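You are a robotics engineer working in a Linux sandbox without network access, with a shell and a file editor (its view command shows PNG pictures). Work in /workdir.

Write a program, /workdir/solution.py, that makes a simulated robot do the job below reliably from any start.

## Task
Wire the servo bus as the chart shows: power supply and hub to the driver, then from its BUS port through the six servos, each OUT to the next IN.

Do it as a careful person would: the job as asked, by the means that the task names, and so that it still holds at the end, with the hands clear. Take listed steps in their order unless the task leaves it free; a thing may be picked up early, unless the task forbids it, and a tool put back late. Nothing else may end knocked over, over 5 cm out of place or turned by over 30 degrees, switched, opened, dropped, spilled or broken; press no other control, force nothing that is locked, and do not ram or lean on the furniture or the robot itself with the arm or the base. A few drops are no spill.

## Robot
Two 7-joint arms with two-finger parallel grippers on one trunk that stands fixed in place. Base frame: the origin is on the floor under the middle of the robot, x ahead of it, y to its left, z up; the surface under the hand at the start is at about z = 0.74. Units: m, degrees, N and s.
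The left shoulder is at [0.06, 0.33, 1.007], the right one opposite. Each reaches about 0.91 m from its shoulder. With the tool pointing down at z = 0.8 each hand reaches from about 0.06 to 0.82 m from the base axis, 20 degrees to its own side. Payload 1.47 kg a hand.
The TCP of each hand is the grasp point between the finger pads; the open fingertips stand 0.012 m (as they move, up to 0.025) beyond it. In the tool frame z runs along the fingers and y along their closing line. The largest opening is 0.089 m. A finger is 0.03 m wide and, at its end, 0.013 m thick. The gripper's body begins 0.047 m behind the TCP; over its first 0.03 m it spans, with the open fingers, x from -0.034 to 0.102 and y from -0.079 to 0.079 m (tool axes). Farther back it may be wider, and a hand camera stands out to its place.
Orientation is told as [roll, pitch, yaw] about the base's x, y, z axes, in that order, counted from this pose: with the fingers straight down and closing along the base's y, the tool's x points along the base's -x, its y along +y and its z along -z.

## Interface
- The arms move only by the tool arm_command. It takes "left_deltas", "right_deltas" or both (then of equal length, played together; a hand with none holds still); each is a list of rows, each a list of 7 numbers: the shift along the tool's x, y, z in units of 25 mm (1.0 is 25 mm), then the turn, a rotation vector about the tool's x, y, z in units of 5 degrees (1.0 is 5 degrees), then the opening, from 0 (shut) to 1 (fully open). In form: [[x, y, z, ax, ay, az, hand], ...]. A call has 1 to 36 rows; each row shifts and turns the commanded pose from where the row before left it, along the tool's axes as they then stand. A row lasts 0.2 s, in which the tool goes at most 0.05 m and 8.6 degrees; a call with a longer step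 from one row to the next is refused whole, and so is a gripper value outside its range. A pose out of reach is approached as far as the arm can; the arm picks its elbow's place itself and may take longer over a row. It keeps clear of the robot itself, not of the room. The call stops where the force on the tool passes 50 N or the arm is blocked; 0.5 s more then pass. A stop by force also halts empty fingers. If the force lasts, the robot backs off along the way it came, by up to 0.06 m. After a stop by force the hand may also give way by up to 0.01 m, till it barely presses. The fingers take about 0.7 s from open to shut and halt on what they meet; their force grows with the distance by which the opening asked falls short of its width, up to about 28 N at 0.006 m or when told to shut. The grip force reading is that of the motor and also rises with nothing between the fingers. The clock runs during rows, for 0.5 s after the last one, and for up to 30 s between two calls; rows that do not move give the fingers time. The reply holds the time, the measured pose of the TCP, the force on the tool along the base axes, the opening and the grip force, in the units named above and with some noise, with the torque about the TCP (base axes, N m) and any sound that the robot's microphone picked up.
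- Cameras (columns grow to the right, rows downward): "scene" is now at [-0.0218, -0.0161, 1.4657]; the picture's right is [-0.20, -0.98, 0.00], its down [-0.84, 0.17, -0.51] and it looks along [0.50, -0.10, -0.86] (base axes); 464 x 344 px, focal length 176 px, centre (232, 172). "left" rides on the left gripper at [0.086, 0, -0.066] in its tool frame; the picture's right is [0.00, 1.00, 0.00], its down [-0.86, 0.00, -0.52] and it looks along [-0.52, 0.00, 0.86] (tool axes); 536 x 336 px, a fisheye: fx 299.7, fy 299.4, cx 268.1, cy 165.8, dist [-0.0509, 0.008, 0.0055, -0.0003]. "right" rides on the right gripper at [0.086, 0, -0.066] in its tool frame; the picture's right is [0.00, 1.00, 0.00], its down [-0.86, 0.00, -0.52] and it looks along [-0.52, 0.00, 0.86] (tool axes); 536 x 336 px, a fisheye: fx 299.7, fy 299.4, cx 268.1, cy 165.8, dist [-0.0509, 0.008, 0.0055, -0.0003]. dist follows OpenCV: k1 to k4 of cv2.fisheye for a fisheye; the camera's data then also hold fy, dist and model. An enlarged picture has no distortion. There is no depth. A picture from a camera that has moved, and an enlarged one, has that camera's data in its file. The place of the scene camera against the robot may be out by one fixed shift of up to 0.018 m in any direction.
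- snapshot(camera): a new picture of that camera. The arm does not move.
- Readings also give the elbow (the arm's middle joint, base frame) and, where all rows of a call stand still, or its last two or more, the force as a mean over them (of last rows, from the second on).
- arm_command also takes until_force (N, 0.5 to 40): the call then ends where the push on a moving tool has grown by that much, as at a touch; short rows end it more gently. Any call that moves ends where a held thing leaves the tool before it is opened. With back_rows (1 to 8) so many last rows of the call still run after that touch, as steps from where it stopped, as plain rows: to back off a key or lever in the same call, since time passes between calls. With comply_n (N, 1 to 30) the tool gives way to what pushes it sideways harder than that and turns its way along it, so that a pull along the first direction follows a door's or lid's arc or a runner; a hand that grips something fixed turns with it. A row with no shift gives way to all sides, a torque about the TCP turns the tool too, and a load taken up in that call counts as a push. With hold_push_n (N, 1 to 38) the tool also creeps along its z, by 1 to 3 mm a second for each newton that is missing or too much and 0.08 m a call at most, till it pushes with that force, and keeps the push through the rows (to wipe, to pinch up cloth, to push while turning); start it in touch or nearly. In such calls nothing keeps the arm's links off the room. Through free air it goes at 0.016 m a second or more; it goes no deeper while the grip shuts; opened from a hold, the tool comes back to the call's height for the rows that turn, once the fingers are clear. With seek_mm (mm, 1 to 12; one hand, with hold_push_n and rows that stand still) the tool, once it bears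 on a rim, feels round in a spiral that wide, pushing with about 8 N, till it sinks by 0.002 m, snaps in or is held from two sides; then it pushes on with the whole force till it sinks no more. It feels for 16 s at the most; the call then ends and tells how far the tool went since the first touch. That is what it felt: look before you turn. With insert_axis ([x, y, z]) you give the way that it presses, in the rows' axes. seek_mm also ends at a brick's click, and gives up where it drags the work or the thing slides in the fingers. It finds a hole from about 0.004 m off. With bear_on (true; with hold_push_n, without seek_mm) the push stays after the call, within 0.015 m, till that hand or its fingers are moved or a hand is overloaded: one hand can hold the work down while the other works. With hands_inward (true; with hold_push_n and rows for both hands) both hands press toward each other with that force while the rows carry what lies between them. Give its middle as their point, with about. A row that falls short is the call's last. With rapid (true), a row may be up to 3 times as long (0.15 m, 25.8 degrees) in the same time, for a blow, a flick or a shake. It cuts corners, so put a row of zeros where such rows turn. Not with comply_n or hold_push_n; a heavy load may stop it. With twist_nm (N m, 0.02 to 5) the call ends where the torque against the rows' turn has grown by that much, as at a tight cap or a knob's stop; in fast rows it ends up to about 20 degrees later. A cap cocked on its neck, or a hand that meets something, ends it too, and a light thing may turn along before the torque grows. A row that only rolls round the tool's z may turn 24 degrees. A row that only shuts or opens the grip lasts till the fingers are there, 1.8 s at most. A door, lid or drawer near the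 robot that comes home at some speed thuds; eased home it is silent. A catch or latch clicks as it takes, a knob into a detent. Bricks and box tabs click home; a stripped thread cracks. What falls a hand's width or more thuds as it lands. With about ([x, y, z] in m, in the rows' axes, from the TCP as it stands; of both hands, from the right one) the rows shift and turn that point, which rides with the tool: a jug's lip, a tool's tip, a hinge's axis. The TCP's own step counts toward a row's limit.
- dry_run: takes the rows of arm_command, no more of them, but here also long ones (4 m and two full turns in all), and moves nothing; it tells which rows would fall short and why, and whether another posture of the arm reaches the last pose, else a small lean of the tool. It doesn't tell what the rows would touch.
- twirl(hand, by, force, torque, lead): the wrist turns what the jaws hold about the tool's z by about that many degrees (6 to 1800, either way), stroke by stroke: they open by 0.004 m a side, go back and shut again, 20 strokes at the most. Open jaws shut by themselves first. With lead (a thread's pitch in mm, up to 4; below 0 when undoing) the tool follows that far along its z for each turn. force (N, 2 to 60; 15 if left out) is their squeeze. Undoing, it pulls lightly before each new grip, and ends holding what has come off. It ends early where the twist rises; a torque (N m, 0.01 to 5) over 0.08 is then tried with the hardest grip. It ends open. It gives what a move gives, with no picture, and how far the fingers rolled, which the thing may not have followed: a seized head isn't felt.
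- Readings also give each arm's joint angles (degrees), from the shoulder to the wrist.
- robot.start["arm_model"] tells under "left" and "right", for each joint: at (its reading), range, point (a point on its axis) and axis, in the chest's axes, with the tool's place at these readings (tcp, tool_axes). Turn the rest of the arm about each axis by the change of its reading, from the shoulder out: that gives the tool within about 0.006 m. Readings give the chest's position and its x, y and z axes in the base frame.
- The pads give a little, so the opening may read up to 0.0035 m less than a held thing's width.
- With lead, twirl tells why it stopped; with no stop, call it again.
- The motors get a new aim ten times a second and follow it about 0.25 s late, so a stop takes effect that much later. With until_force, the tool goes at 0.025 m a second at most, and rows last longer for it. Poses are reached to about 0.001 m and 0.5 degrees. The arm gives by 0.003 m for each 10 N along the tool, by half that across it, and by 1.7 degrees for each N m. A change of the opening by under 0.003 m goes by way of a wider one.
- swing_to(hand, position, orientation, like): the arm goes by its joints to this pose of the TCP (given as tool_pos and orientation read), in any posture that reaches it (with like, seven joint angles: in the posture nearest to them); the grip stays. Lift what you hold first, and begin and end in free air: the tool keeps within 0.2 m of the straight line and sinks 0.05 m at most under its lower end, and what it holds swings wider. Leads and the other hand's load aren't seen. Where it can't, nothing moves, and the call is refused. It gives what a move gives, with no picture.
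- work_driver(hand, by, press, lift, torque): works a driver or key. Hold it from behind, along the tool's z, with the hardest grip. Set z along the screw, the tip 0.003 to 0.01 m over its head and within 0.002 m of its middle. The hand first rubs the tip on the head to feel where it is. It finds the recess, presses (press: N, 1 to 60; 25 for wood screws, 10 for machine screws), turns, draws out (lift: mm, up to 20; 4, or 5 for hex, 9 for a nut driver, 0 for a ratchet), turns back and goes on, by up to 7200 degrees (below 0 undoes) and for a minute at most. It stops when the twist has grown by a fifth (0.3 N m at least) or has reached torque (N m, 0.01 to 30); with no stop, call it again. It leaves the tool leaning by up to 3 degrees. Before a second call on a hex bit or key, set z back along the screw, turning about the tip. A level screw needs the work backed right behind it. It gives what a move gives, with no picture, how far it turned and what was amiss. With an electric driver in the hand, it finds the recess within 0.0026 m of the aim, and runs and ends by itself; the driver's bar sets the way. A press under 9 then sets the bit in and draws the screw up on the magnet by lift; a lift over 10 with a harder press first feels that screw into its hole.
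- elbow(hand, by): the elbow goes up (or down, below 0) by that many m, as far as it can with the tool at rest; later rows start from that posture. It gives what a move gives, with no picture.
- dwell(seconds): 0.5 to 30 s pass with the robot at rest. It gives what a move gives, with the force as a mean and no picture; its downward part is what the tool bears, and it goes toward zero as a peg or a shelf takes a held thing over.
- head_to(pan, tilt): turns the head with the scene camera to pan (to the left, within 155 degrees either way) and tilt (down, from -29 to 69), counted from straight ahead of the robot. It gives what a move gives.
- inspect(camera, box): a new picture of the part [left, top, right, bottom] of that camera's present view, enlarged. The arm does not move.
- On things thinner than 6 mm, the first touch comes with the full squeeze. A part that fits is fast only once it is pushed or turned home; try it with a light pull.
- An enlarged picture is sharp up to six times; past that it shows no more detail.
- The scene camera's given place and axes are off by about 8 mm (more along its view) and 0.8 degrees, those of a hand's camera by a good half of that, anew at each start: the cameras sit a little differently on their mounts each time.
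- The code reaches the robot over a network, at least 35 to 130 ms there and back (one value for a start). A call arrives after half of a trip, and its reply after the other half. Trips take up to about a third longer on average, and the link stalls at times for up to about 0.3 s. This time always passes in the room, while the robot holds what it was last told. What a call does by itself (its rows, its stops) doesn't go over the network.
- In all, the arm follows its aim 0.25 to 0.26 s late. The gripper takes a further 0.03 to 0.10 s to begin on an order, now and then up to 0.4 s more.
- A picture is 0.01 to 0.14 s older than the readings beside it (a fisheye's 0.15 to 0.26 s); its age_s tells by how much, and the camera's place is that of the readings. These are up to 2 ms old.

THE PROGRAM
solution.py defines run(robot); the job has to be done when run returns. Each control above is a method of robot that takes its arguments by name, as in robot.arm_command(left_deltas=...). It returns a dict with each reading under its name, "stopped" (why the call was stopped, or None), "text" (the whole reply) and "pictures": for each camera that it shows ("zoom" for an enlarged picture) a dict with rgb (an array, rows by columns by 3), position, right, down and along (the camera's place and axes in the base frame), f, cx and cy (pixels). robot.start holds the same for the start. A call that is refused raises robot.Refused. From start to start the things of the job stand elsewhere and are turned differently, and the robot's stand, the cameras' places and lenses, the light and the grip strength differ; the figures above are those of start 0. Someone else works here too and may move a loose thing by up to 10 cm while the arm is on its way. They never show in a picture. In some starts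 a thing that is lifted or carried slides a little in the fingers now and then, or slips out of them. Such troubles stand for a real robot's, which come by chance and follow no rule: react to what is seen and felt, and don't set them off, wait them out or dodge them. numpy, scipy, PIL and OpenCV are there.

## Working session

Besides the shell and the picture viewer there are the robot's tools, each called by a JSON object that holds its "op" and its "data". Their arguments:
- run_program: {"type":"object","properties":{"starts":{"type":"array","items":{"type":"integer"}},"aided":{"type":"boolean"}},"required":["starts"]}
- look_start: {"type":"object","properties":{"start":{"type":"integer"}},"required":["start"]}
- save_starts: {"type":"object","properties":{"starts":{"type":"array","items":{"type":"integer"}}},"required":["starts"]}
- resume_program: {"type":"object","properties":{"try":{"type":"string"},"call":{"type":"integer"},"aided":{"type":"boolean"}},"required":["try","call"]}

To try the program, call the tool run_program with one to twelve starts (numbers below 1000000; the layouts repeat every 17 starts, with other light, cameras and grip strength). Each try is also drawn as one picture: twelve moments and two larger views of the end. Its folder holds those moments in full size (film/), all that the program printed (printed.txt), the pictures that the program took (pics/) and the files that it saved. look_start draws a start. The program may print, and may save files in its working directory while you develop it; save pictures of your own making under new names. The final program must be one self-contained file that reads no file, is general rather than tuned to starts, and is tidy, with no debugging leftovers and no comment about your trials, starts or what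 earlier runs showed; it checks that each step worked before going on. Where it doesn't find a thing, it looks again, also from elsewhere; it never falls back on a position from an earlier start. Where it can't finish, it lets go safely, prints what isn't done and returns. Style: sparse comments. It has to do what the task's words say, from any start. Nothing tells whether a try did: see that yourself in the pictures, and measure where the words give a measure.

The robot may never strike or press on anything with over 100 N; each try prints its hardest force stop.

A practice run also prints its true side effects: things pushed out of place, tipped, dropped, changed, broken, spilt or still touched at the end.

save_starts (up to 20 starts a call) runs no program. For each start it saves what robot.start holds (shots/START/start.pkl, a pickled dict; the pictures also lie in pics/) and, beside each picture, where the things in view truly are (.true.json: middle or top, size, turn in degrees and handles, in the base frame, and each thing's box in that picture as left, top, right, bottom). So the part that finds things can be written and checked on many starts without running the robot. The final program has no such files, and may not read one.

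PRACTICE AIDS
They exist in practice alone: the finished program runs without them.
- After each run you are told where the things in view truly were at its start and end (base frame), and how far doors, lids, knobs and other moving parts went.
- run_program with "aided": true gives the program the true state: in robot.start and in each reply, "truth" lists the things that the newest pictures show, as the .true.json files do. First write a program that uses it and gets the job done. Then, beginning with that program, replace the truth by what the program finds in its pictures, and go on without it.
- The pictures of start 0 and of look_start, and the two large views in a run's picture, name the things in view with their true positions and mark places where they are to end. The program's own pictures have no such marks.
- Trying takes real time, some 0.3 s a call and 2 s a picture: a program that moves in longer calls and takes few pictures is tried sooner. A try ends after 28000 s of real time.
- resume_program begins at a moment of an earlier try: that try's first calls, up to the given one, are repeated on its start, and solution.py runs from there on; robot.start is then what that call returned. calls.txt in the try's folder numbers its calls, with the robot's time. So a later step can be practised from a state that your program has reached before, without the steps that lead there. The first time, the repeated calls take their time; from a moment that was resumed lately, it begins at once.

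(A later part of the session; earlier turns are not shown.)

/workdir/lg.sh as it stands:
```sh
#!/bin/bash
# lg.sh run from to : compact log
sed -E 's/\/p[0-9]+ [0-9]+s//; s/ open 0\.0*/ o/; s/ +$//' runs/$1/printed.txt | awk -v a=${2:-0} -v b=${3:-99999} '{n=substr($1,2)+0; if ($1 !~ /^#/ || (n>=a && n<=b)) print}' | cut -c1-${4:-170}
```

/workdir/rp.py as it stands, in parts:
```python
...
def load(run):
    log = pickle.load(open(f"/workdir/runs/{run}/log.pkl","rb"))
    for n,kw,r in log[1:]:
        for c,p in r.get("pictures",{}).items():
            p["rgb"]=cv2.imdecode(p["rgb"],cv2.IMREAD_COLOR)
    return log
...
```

```bash
cd /workdir && ls runs runs/010_start0 | head -80; cat rp.py; ./lg.sh 010_start0 0 70 200 | head -120
```

```text
runs:
002_start0
003_start0
004_start0
005_start0
006_start0
007_start0
007_start1
007_start4
008_start0
009_start0
010_start0

runs/010_start0:
calls.txt
d0049_board.jpg
d0052_fit.jpg
d0057_fit.jpg
d0065_board.jpg
d0068_fit.jpg
d0073_fit.jpg
d0081_board.jpg
d0084_fit.jpg
d0089_board.jpg
d0092_fit.jpg
d0097_board.jpg
d0100_fit.jpg
d0105_board.jpg
d0108_fit.jpg
d0113_board.jpg
d0116_fit.jpg
d0121_board.jpg
d0124_fit.jpg
d0129_board.jpg
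d0132_fit.jpg
d0137_board.jpg
d0140_fit.jpg
film
film.png
log.pkl
pics
printed.txt
solution.py
"""offline helpers: load logs, source"""
import pickle, cv2, numpy as np, sys
def load(run):
    log = pickle.load(open(f"/workdir/runs/{run}/log.pkl","rb"))
    for n,kw,r in log[1:]:
        for c,p in r.get("pictures",{}).items():
            p["rgb"]=cv2.imdecode(p["rgb"],cv2.IMREAD_COLOR)
    return log
def source(*parts, quiet=False):
    g={"__name__":"sol"}
    src="".join(open(f"/workdir/src/{p}.py").read() for p in parts)
    open("/workdir/tmp/_sol.py","w").write(src)
    exec(compile(src,"/workdir/tmp/_sol.py","exec"),g)
    def f(x):
        if isinstance(x,(float,np.floating)): return f"{x:.4g}"
        if isinstance(x,(np.ndarray,list,tuple)): return "["+" ".join(f(y) for y in x)+"]"
        return str(x)
    g["note"]=(lambda *a:None) if quiet else (lambda *a:print(*[f(x) for x in a]))
    class NS:
        def __getattr__(s,k): return g[k]
        def __setattr__(s,k,v): g[k]=v
    return NS()
class Replay:
    class Refused(Exception): pass
    def __init__(s,log): s.log=log; s.start=log[0][2]; s.i=0
    def __getattr__(s,name):
        def call(**kw):
            s.i+=1; n,k,r=s.log[s.i]
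            assert n==name,(s.i,n,name)
            if "refused" in r: raise s.Refused(r["refused"])
            return r
        return call
#1 left at [0.3619 0.3989 1.098] [0.1 -0.3 9.7] off [1.9 -1.1 -1.9] F [0.18 0.1 -0.07] o888
#1 right at [0.3605 -0.3976 1.098] [0.2 0.2 -9.7] off [0.5 2.4 -2.2] F [-0.59 -0.65 0] o886
#4 left at [0.4254 0.1503 0.8398] [-0.1 -20.1 0.2] off [-1.9 1.3 -1] F [0.29 -0.22 -0.01] o888
#5 rim driver DC [-8.483 -12.23 -1.429] 0.6777
#5 rim driver USB [-8.483 -11.97 -1.695] 0.6851
#5 rim driver BUS [-8.483 -11.63 -1.975] 0.6529
#5 rail [530.8 137.4 773.6] yaw -0.004608 mounts [-1.458 0.7067 -1.232 4.74 -0.4251 -3.523 -2.997e-16 -4.584e-16 1.123e-16 -7.824e-17 1.792e-17 -3.585e-17] slack [] misfit 0.1898
#7 left at [0.4367 0.0942 0.8013] [-0.1 -35 25] off [-0.5 0.4 2.4] F [-0.07 -0.13 -0.05] o888
#8 rim driver DC [-2.689 1.859 2.12] 0.6838
#8 rim driver USB [-2.689 1.955 2.021] 0.714
#8 rim driver BUS [-2.689 2.13 1.919] 0.7337
#8 rail [523.8 136.3 773.6] yaw 0.01565 mounts [4.354 0.667 -4.009 8.65 2.739 -0.847 -2.099e-15 -3.331e-16 5.826e-16 -1.65e-15 3.667e-16 6.381e-16] slack [] misfit 0.1593
#10 left at [0.4298 0.1709 0.8087] [-0.1 -30 -19.9] off [0.5 0.2 0.8] F [-0.12 0.46 -0.09] o888
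#11 rim driver DC [0 0.07311 0.1469] 0.7336
#11 rim driver USB [0 0.219 0.2051] 0.7039
#11 rim driver BUS [0 0.3873 0.2579] 0.6358
#11 rail [524.1 135 776.1] yaw 0.0117 mounts [3.014 -0.6609 -6.286 8.24 3.761 -0.5586 1.239e-21 2.635e-21 -5.625e-21 1.146e-20 -2.533e-21 2.331e-21] slack [] misfit 0.1743
#13 left at [0.4665 0.1499 0.8631] [-0.2 -2.9 -15.2] off [-0 -0.5 0] F [-0.04 0.25 0.3] o888
#14 rim driver DC [0 -0.2378 0.3722] 0.6722
#14 rim driver USB [0 -0.09876 0.369] 0.6516
#14 rim driver BUS [0 0.05988 0.372] 0.6218
#14 rail [524.1 134.9 774.9] yaw 0.003119 mounts [3.838 -0.706 -5.137 8.159 2.472 -0.394 -7.504e-18 4.493e-18 -1.945e-18 -1.593e-18 3.194e-19 -6.321e-19] slack [] misfit 0.3653
#16 left at [0.4612 0.0982 0.8565] [0.2 -8.1 30.3] off [-0.6 -0.7 0.8] F [0.17 -0.11 0.05] o888
#17 rim driver DC [-1.157e-15 -0.12 0.108] 0.6247
#17 rim driver USB [-1.157e-15 -0.06184 0.02058] 0.6543
#17 rim driver BUS [-1.157e-15 -0.01438 -0.05125] 0.6504
#17 rail [524.1 134.9 775] yaw -0.008497 mounts [3.72 -0.7795 -5.286 7.947 3.026 -0.7524 3.503e-20 5.323e-20 -1.189e-19 -2.559e-21 -2.272e-20 8.378e-21] slack [] misfit 0.3569
#19 left at [0.4575 0.1335 0.7927] [-0.2 -19.7 0.1] off [-1.2 -1.4 -1.1] F [-0.06 -0.02 -0.28] o888
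#20 rim driver DC [8.274e-16 0.3204 -0.2599] 0.7499
#20 rim driver USB [8.274e-16 0.312 -0.2478] 0.6986
#20 rim driver BUS [8.274e-16 0.3371 -0.2343] 0.6061
#20 rail [524.1 134.9 775.1] yaw 0.08486 mounts [3.114 -2.107 -6.118 3.745 7.185 -5.017 -3.083e-21 1.003e-20 -2.244e-21 4.07e-22 -1.5e-21 -1.656e-21] slack [] misfit 0.7165
#22 left at [0.4099 0.241 0.9828] [-0.1 16.1 -0.3] off [1.5 0.8 0.1] F [0.05 0.19 0.63] o888
#25 left at [0.3203 0.2228 0.7767] [0.1 0.2 0] off [0.2 0.9 -1.2] F [0.15 -0.17 -0.36] o144
#26 left at [0.3202 0.223 0.7652] [0.1 0.2 0] off [0 0.8 7.7] F [-0.4 -0.2 1.2] o144 stopped in row 15 (left hand): the force on the tool changed by as much as was asked; the commanded pose now lies o
#26 table 0.7403 0.7409
#26 rail [524.1 135 774.8] yaw 0.07861 mounts [3.232 -2.077 -5.835 3.754 7.024 -4.915 -1.41e-20 -1.957e-19 3.421e-20 -3.648e-19 -2.835e-20 -9.38e-21] slack [] misfit 0.7359
#27 left at [0.3587 0.4013 1.103] [-0.1 -0.2 10.1] off [-1.3 1.3 3.4] F [0.51 0.47 0.64] o144
#29 right at [0.4164 -0.1571 0.8387] [0.3 -20 0.1] off [1.3 3.9 -2.7] F [0.3 0.29 -0.21] o886
#30 rim servo 3 IN [-12.76 -2.883 6.636] 0.8549
#30 rim servo 3 OUT [-12.76 -2.713 6.547] 0.8551
#30 rail [524.1 135 774.8] yaw 0.06848 mounts [3.232 -2.063 -5.836 3.752 7.018 -4.808 -8.534 2.419 9.405 0.3653 0.1605 -2.475] slack [-0.01541] misfit 0.702
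#32 right at [0.4297 -0.1152 0.8006] [0.4 -35 -24.9] off [-1.2 2.2 0.4] F [0.27 -0.27 0.2] o886
#33 rim servo 3 IN [-3.093e-15 -0.6844 0.4094] 0.8572
#33 rim servo 3 OUT [-3.093e-15 -0.678 0.3901] 0.857
#33 rail [524.1 135 774.8] yaw -0.1323 mounts [3.28 -1.729 -5.778 3.763 6.859 -2.653 -6.775 3.856 10.07 4.005 -5.312 2.612] slack [0.01093] misfit 0.7613
#35 right at [0.429 -0.1947 0.8081] [-0.1 -30 20.2] off [0.2 0.7 -0.9] F [0.08 -0.02 -0.1] o886
#36 rim servo 3 IN [0 0.1399 0.02756] 0.8611
#36 rim servo 3 OUT [0 -0.01783 -0.06048] 0.8578
#36 rail [524.1 135 774.7] yaw -0.1448 mounts [3.285 -1.722 -5.772 3.753 6.849 -2.525 -7.319 3.823 10.06 4.893 -3.4 2.365] slack [-0.06937] misfit 0.742
#38 right at [0.4665 -0.1762 0.8615] [-0.1 -2.9 15.1] off [0.8 0.3 -0.2] F [0 0.06 0.28] o886
#39 rim servo 3 IN [0 -0.04293 0.001327] 0.8339
#39 rim servo 3 OUT [0 -0.02669 0.03382] 0.9045
#39 rail [524.1 135 774.7] yaw -0.143 mounts [3.284 -1.726 -5.774 3.752 6.852 -2.545 -7.272 3.919 10.06 4.861 -3.596 3.02] slack [-0.07488] misfit 0.7135
#41 right at [0.4594 -0.125 0.8551] [0.1 -7.9 -29.9] off [-1.6 0.1 -0.4] F [-0.02 0.01 0.01] o886
#42 rim servo 3 IN [0.901 -0.5286 -0.6199] 0.8907
#42 rim servo 3 OUT [0.901 -0.5529 -0.5194] 0.8802
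#42 rail [524.1 134.9 774.7] yaw -0.144 mounts [3.321 -1.766 -5.685 3.717 6.804 -2.543 -6.923 3.763 10.07 5.255 -4.281 3.674] slack [-0.3759] misfit 0.7125
#44 right at [0.4563 -0.1608 0.7954] [0 -19.7 -0.2] off [-1.7 0.7 2] F [-0.06 0.03 -0.13] o886
#45 rim servo 3 IN [8.33e-16 0.01097 -0.0749] 0.8835
#45 rim servo 3 OUT [8.33e-16 -0.03032 -0.1112] 0.8826
#45 rail [524.1 134.9 774.7] yaw -0.1439 mounts [3.326 -1.764 -5.673 3.718 6.797 -2.542 -7.157 3.771 9.765 5.503 -2.366 3.423] slack [-0.3687] misfit 0.6988
#46 right at [0.361 -0.403 1.1] [-0.1 0 10.2] off [1 -3 0] F [-0.43 -0.22 0.46] o886
#48 left at [0.4094 0.2461 0.9824] [0 15.8 0.2] off [1 -1.6 0.2] F [0.47 -0.34 -0.12] o885
#49 pair [457.1 233.4] -16 [472.1 278.4] -18 cost 13.36 len 276 margin 14.64
#49 === plug [472.1 278.4 746.8] -18 -> supply OUT
#51 left at [0.468 0.2798 0.8403] [0.3 0 -18.2] off [2.6 -0.8 -0] F [0.33 -0.06 -0.83] o261
#52 close [473.1 278.6 746.8] -18 0.8622 fit [0.6974 0.1597 -0.7758] [2.362 3.413 0.873] 0.7312
#52 crowding [2.159 2.159 2.159]
#53 left at [0.4685 0.2815 0.806] [-0.2 0 -17.2] off [1.4 0.7 -1.3] F [0.1 0.4 -0.1] o231
#54 left at [0.4669 0.2806 0.766] [-0.2 -0.1 -17.2] off [-0.2 -0.2 -1.3] F [-0.3 0.1 -0.2] o231
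#55 left grip 0 -> 12.9 27.8 F [0 -0.19 -0.04]
#56 left at [0.4835 0.3199 0.7955] [-0.1 -3.7 0.2] off [-1.8 -0 0.9] F [0.08 0.06 -0.3] o129
#57 hold [-6.989 7.486e-15 20.37] -> [-7.995 0.08689 20.28] tilt -0.206 -1.437 0.7812
#57 rim [-0 -0.1632 0.1177] 0.7892
#58 left at [0.491 0.3194 0.7941] [0.2 -2.4 0.2] off [-0.4 -0.4 -0.3] F [-0.3 0.1 0] o129
#59 heard: snap
#59 left at [0.5063 0.3197 0.7936] [0.2 -1.1 0.2] off [-6 0 -0.7] F [-14.53 -0.67 2.29] o129 stopped in row 13 (left hand): the force on the tool changed by as much as was asked; the commanded pose no
#59 pushed [11.15 0.09934 -1.725] of 10
#60 left at [0.5062 0.3197 0.7935] [0.1 -1.4 0.1] off [2.1 0.1 -0.8] F [4.1 -0.7 -0.6] o129
#61 left grip 16.9 -> 16.7 0 F [-0.02 0.17 0.27]
#62 left at [0.5033 0.3203 0.823] [0.1 -1.5 0.1] off [0.2 0.7 -1.3] F [0.1 -0.3 -0.2] o167
#64 left at [0.4111 0.248 0.9821] [0.1 16 0.1] off [2.7 0.3 -0.1] F [-0.54 -0.16 0.22] o886
#65 pair supply OUT 0 [459.1 234.4] -28 cost 6.925 len 292 margin 21.08
#65 === plug [459.1 234.4 746.8] -28 -> driver DC
#67 left at [0.4531 0.237 0.8384] [0.1 0.1 -28] off [0.2 -0.7 -1.9] F [0.39 -0.04 -0.58] o256
#68 close [460.5 233.8 746.8] -28 0.8179 fit [0.8742 -0.1826 -1.132] [1.453 3.437 0.4889] 0.7428
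#68 crowding [0.2805 0.2805 0.2805]
#69 left at [0.456 0.2365 0.8063] [0.1 0.1 -27.5] off [0.9 -0.4 -1] F [1 0.4 1.5] o225
#70 left at [0.4535 0.2373 0.7691] [0.1 0.1 -27.5] off [-1.6 0.4 1.8] F [0.1 0.15 -0.15] o225
Stopped: hub USB to driver USB could not be plugged in.
Not wired: hub USB to driver USB.
Not wired: driver BUS to servo 1 IN.
Not wired: servo 1 OUT to servo 2 IN.
Not wired: servo 2 OUT to servo 3 IN.
Not wired: servo 3 OUT to servo 4 IN.
Not wired: servo 4 OUT to servo 5 IN.
Not wired: servo 5 OUT to servo 6 IN.
```

```bash
cd /workdir && ls shots/0 shots/0/pics; python3 -c "
import json
t=json.load(open('shots/0/pics/000_scene.true.json'))
print(type(t), len(t))
print(json.dumps(t)[:3000])
"; cat mont.py viz.py | head -80
```

```text
shots/0:
pics
start.pkl

shots/0/pics:
000_left.json
000_left.png
000_left.true.json
000_right.json
000_right.png
000_right.true.json
000_scene.json
000_scene.png
000_scene.true.json
<class 'dict'> 2
{"time_s": 0.0, "things": [{"name": "power lead", "centre": [0.383, 0.282, 0.743], "corners": [[0.442, 0.238, 0.746], [0.456, 0.284, 0.746], [0.344, 0.317, 0.742], [0.33, 0.279, 0.742]], "top_z": 0.746, "box": [138, 173, 157, 200]}, {"name": "power plug", "centre": [0.474, 0.279, 0.746], "size": [0.013, 0.013, 0.04], "yaw": -107.0, "tilt": 90, "foot_top_z": [0.74, 0.753]}, {"name": "power plug", "centre": [0.46, 0.233, 0.746], "size": [0.013, 0.013, 0.04], "yaw": -107.0, "tilt": 90, "foot_top_z": [0.74, 0.753]}, {"name": "usb lead", "centre": [0.406, 0.162, 0.743], "corners": [[0.355, 0.142, 0.742], [0.475, 0.137, 0.746], [0.476, 0.185, 0.746], [0.353, 0.178, 0.742]], "top_z": 0.746, "box": [168, 164, 181, 190]}, {"name": "usb plug", "centre": [0.494, 0.185, 0.746], "size": [0.016, 0.012, 0.039], "yaw": -91.0, "tilt": 90, "foot_top_z":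 [0.74, 0.752]}, {"name": "usb plug", "centre": [0.494, 0.137, 0.746], "size": [0.016, 0.012, 0.039], "yaw": -91.0, "tilt": 90, "foot_top_z": [0.74, 0.752]}, {"name": "servo lead", "centre": [0.368, 0.125, 0.744], "corners": [[0.337, 0.104, 0.743], [0.421, 0.106, 0.746], [0.416, 0.154, 0.746], [0.329, 0.137, 0.746]], "top_z": 0.746, "box": [175, 174, 189, 193]}, {"name": "servo plug", "centre": [0.434, 0.157, 0.746], "size": [0.013, 0.012, 0.037], "yaw": -83.0, "tilt": 90, "foot_top_z": [0.74, 0.752]}, {"name": "servo plug", "centre": [0.438, 0.108, 0.746], "size": [0.013, 0.012, 0.037], "yaw": -83.0, "tilt": 90, "foot_top_z": [0.74, 0.752]}, {"name": "servo lead", "centre": [0.43, -0.034, 0.743], "corners": [[0.479, -0.075, 0.746], [0.47, -0.028, 0.746], [0.405, 0.005, 0.742], [0.393, -0.016, 0.742]], "top_z": 0.746, "box": [208, 157, 223, 174]}, {"name": "servo plug", "centre": [0.487, -0.025, 0.746], "size": [0.013, 0.012, 0.037], "yaw": -80.0, "tilt": 90, "foot_top_z": [0.74, 0.752]}, {"name": "servo plug", "centre": [0.496, -0.072, 0.746], "size": [0.013, 0.012, 0.037], "yaw": -80.0, "tilt": 90, "foot_top_z": [0.74, 0.752]}, {"name": "servo lead", "centre": [0.334, -0.085, 0.743], "corners": [[0.309, -0.111, 0.742], [0.39, -0.093, 0.746], [0.376, -0.047, 0.746], [0.293, -0.08, 0.742]], "top_z": 0.746, "box": [220, 171, 237, 191]}, {"name": "servo plug", "centre": [0.393, -0.042, 0.746], "size": [0.013, 0.012, 0.037], "yaw": -73.0, "tilt": 90, "foot_top_z": [0.74, 0.752]}, {"name": "servo plug", "centre": [0.407, -0.088, 0.746], "size": [0.013, 0.012, 0.037], "yaw": -73.0, "tilt": 90, "foot_top_z": [0.74, 0.752]}, {"name": "servo lead", "centre": [0.279, -0.169, 0.743], "corners": [[0.327, -0.199, 0.746], [0.333, -0.151, 0.746], [0.243, -0.148, 0.742], [0.245, -0.183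, 0.742]], "top_z": 0.746, "box": [244, 178, 257, 199]}]}
import sys, cv2, numpy as np
def mont(files, out, cols=2, scale=1.0, rot=False):
    ims=[cv2.imread(f) if isinstance(f,str) else f for f in files]
    if rot: ims=[i[::-1,::-1].copy() for i in ims]
    ims=[cv2.resize(i,None,fx=scale,fy=scale,interpolation=cv2.INTER_CUBIC) for i in ims]
    h=max(i.shape[0] for i in ims); w=max(i.shape[1] for i in ims)
    rows=(len(ims)+cols-1)//cols
    M=np.zeros((rows*h,cols*w,3),np.uint8)
    for k,i in enumerate(ims):
        M[k//cols*h:k//cols*h+i.shape[0],k%cols*w:k%cols*w+i.shape[1]]=i
    cv2.imwrite(out,M)
if __name__=='__main__':
    mont(sys.argv[5:],sys.argv[1],int(sys.argv[2]),float(sys.argv[3]),int(sys.argv[4]))
import cv2,numpy as np
def draw_board(B,plugs,scale=1):
    im=np.ascontiguousarray(B.rgb[...,::-1]).copy(); im[~B.seen]//=3
    im=cv2.resize(im,None,fx=scale,fy=scale,interpolation=cv2.INTER_CUBIC)
    P=lambda xy:((B.cells(xy)[...,::-1]+0.5)*scale*16).astype(np.int32)
    for p in plugs:
        pts=np.array([[.011,.0065,0],[.02,0,0],[.011,-.0065,0],[-.011,-.0065,0],[-.011,.0065,0]])
        cv2.polylines(im,[P(B.flatten(p.p+pts@p.R.T))],True,(0,255,0) if p.mate else (255,0,255),1,cv2.LINE_AA,4)
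        if p.path is not None: cv2.polylines(im,[P(p.path)],False,(255,255,0),1,cv2.LINE_AA,4)
    im=im[::-1,::-1].copy()
    for p in plugs:
        u,v=np.array(im.shape[1::-1])-P(B.flatten(p.p))//16
        cv2.putText(im,f"{p.score*100:.0f}",(int(u)+8,int(v)),0,0.35,(0,0,0),1,cv2.LINE_AA)
    return im
def draw_fit(pic,plug,im=None,col=(0,255,0)):
    im=np.ascontiguousarray(pic.rgb[...,::-1]).copy() if im is None else im
    pts,n,_=plug.outline(pic); uv=pic.project(plug.p+pts@plug.R.T)
    for (u,v),k in zip(uv,n): cv2.circle(im,(int(u*16),int(v*16)),20,col,-1,cv2.LINE_AA,4)
    return im
```

```bash
cd /workdir && python3 mont.py tmp/m.jpg 2 1 0 runs/010_start0/d0049_board.jpg runs/010_start0/d0065_board.jpg runs/010_start0/d0081_board.jpg runs/010_start0/d0137_board.jpg; cat t7.py; ls runs/007_start0/pics | head -40
```

```text
from rp import *
from viz import *
from mont import mont
import time
ims=[]
for run in ("007_start0","007_start1","007_start4"):
    S=source("a_base","b_rail","c_vision","z_survey",quiet=True)
    keep=[]; R0=S.Rail
    class R2(R0):
        def __init__(s,*a): super().__init__(*a); keep.append(s)
    S.Rail=R2
    log=load(run); S.run(Replay(log)); rail=keep[0]
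    S.note=lambda *a:print(*[np.round(x,1) if not isinstance(x,str) else x for x in a])
    for n,kw,r in log[1:]:
        if "left_tool_pos" in r: st=r
        if n=="snapshot" and kw["camera"] in S.HANDS:
            h=kw["camera"]; pic=S.Picture(r["pictures"][h],S.tool_axes(*st[h+"_orientation"]),rail.rig.mount[h])
            t=time.time(); y=pic.position[1]
            B=S.Board(pic,rail,[rail.origin[0]-0.33,y-0.26],[rail.origin[0]+0.03,y+0.26],0.001)
            allp=[]
            for kind in S.BODIES:
                pl=B.plugs(kind); t1=time.time(); B.pair(pl); allp+=pl
            print(run,h,"time",time.time()-t)
            ims.append(draw_board(B,allp))
mont(ims,"tmp/m.png",4)
000_left.json
000_left.png
000_right.json
000_right.png
000_scene.json
000_scene.png
002_scene.json
002_scene.png
003_zoom.json
003_zoom.png
005_zoom.json
005_zoom.png
008_zoom.json
008_zoom.png
010_zoom.json
010_zoom.png
013_zoom.json
013_zoom.png
015_zoom.json
015_zoom.png
018_zoom.json
018_zoom.png
020_zoom.json
020_zoom.png
022_zoom.json
022_zoom.png
025_left.json
025_left.png
027_left.json
027_left.png
031_zoom.json
031_zoom.png
034_zoom.json
034_zoom.png
036_zoom.json
036_zoom.png
039_zoom.json
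039_zoom.png
041_zoom.json
041_zoom.png
```

View /workdir/tmp/m.jpg

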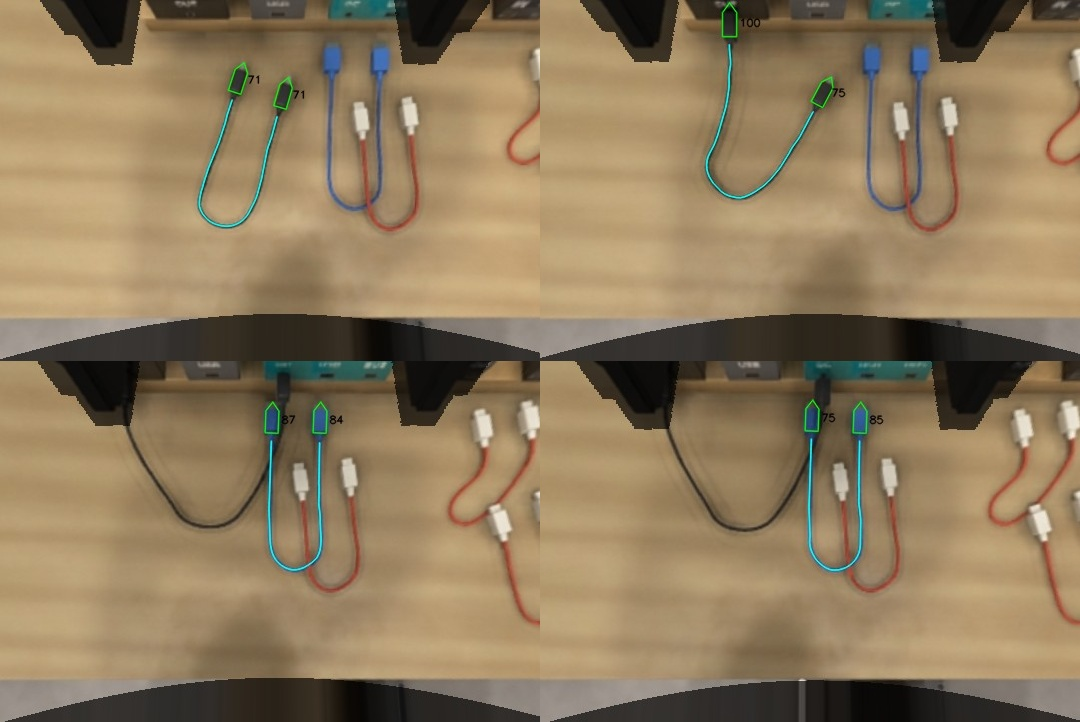

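```bash
cd /workdir && python3 t7.py | tail -5; python3 -c "
import cv2; print(cv2.imread('tmp/m.png').shape)"
```

```text
pair [637.1  94.4] 0.0 [638.1 142.4] 0.0 cost 2.4 len 212 margin 25.6
pair [ 543.1 -213.6] 12.0 [ 532.1 -166.6] 12.0 cost 7.8 len 204 margin 20.2
pair [ 651.1 -199.6] 28.0 [ 675.1 -241.6] 28.0 cost 2.4 len 208 margin 25.6
pair [656.1 -77.6] -34.0 [ 630.1 -117.6] -32.0 cost 2.2 len 212 margin 25.8
007_start4 right time 4.052216053009033
(1083, 2080, 3)
```

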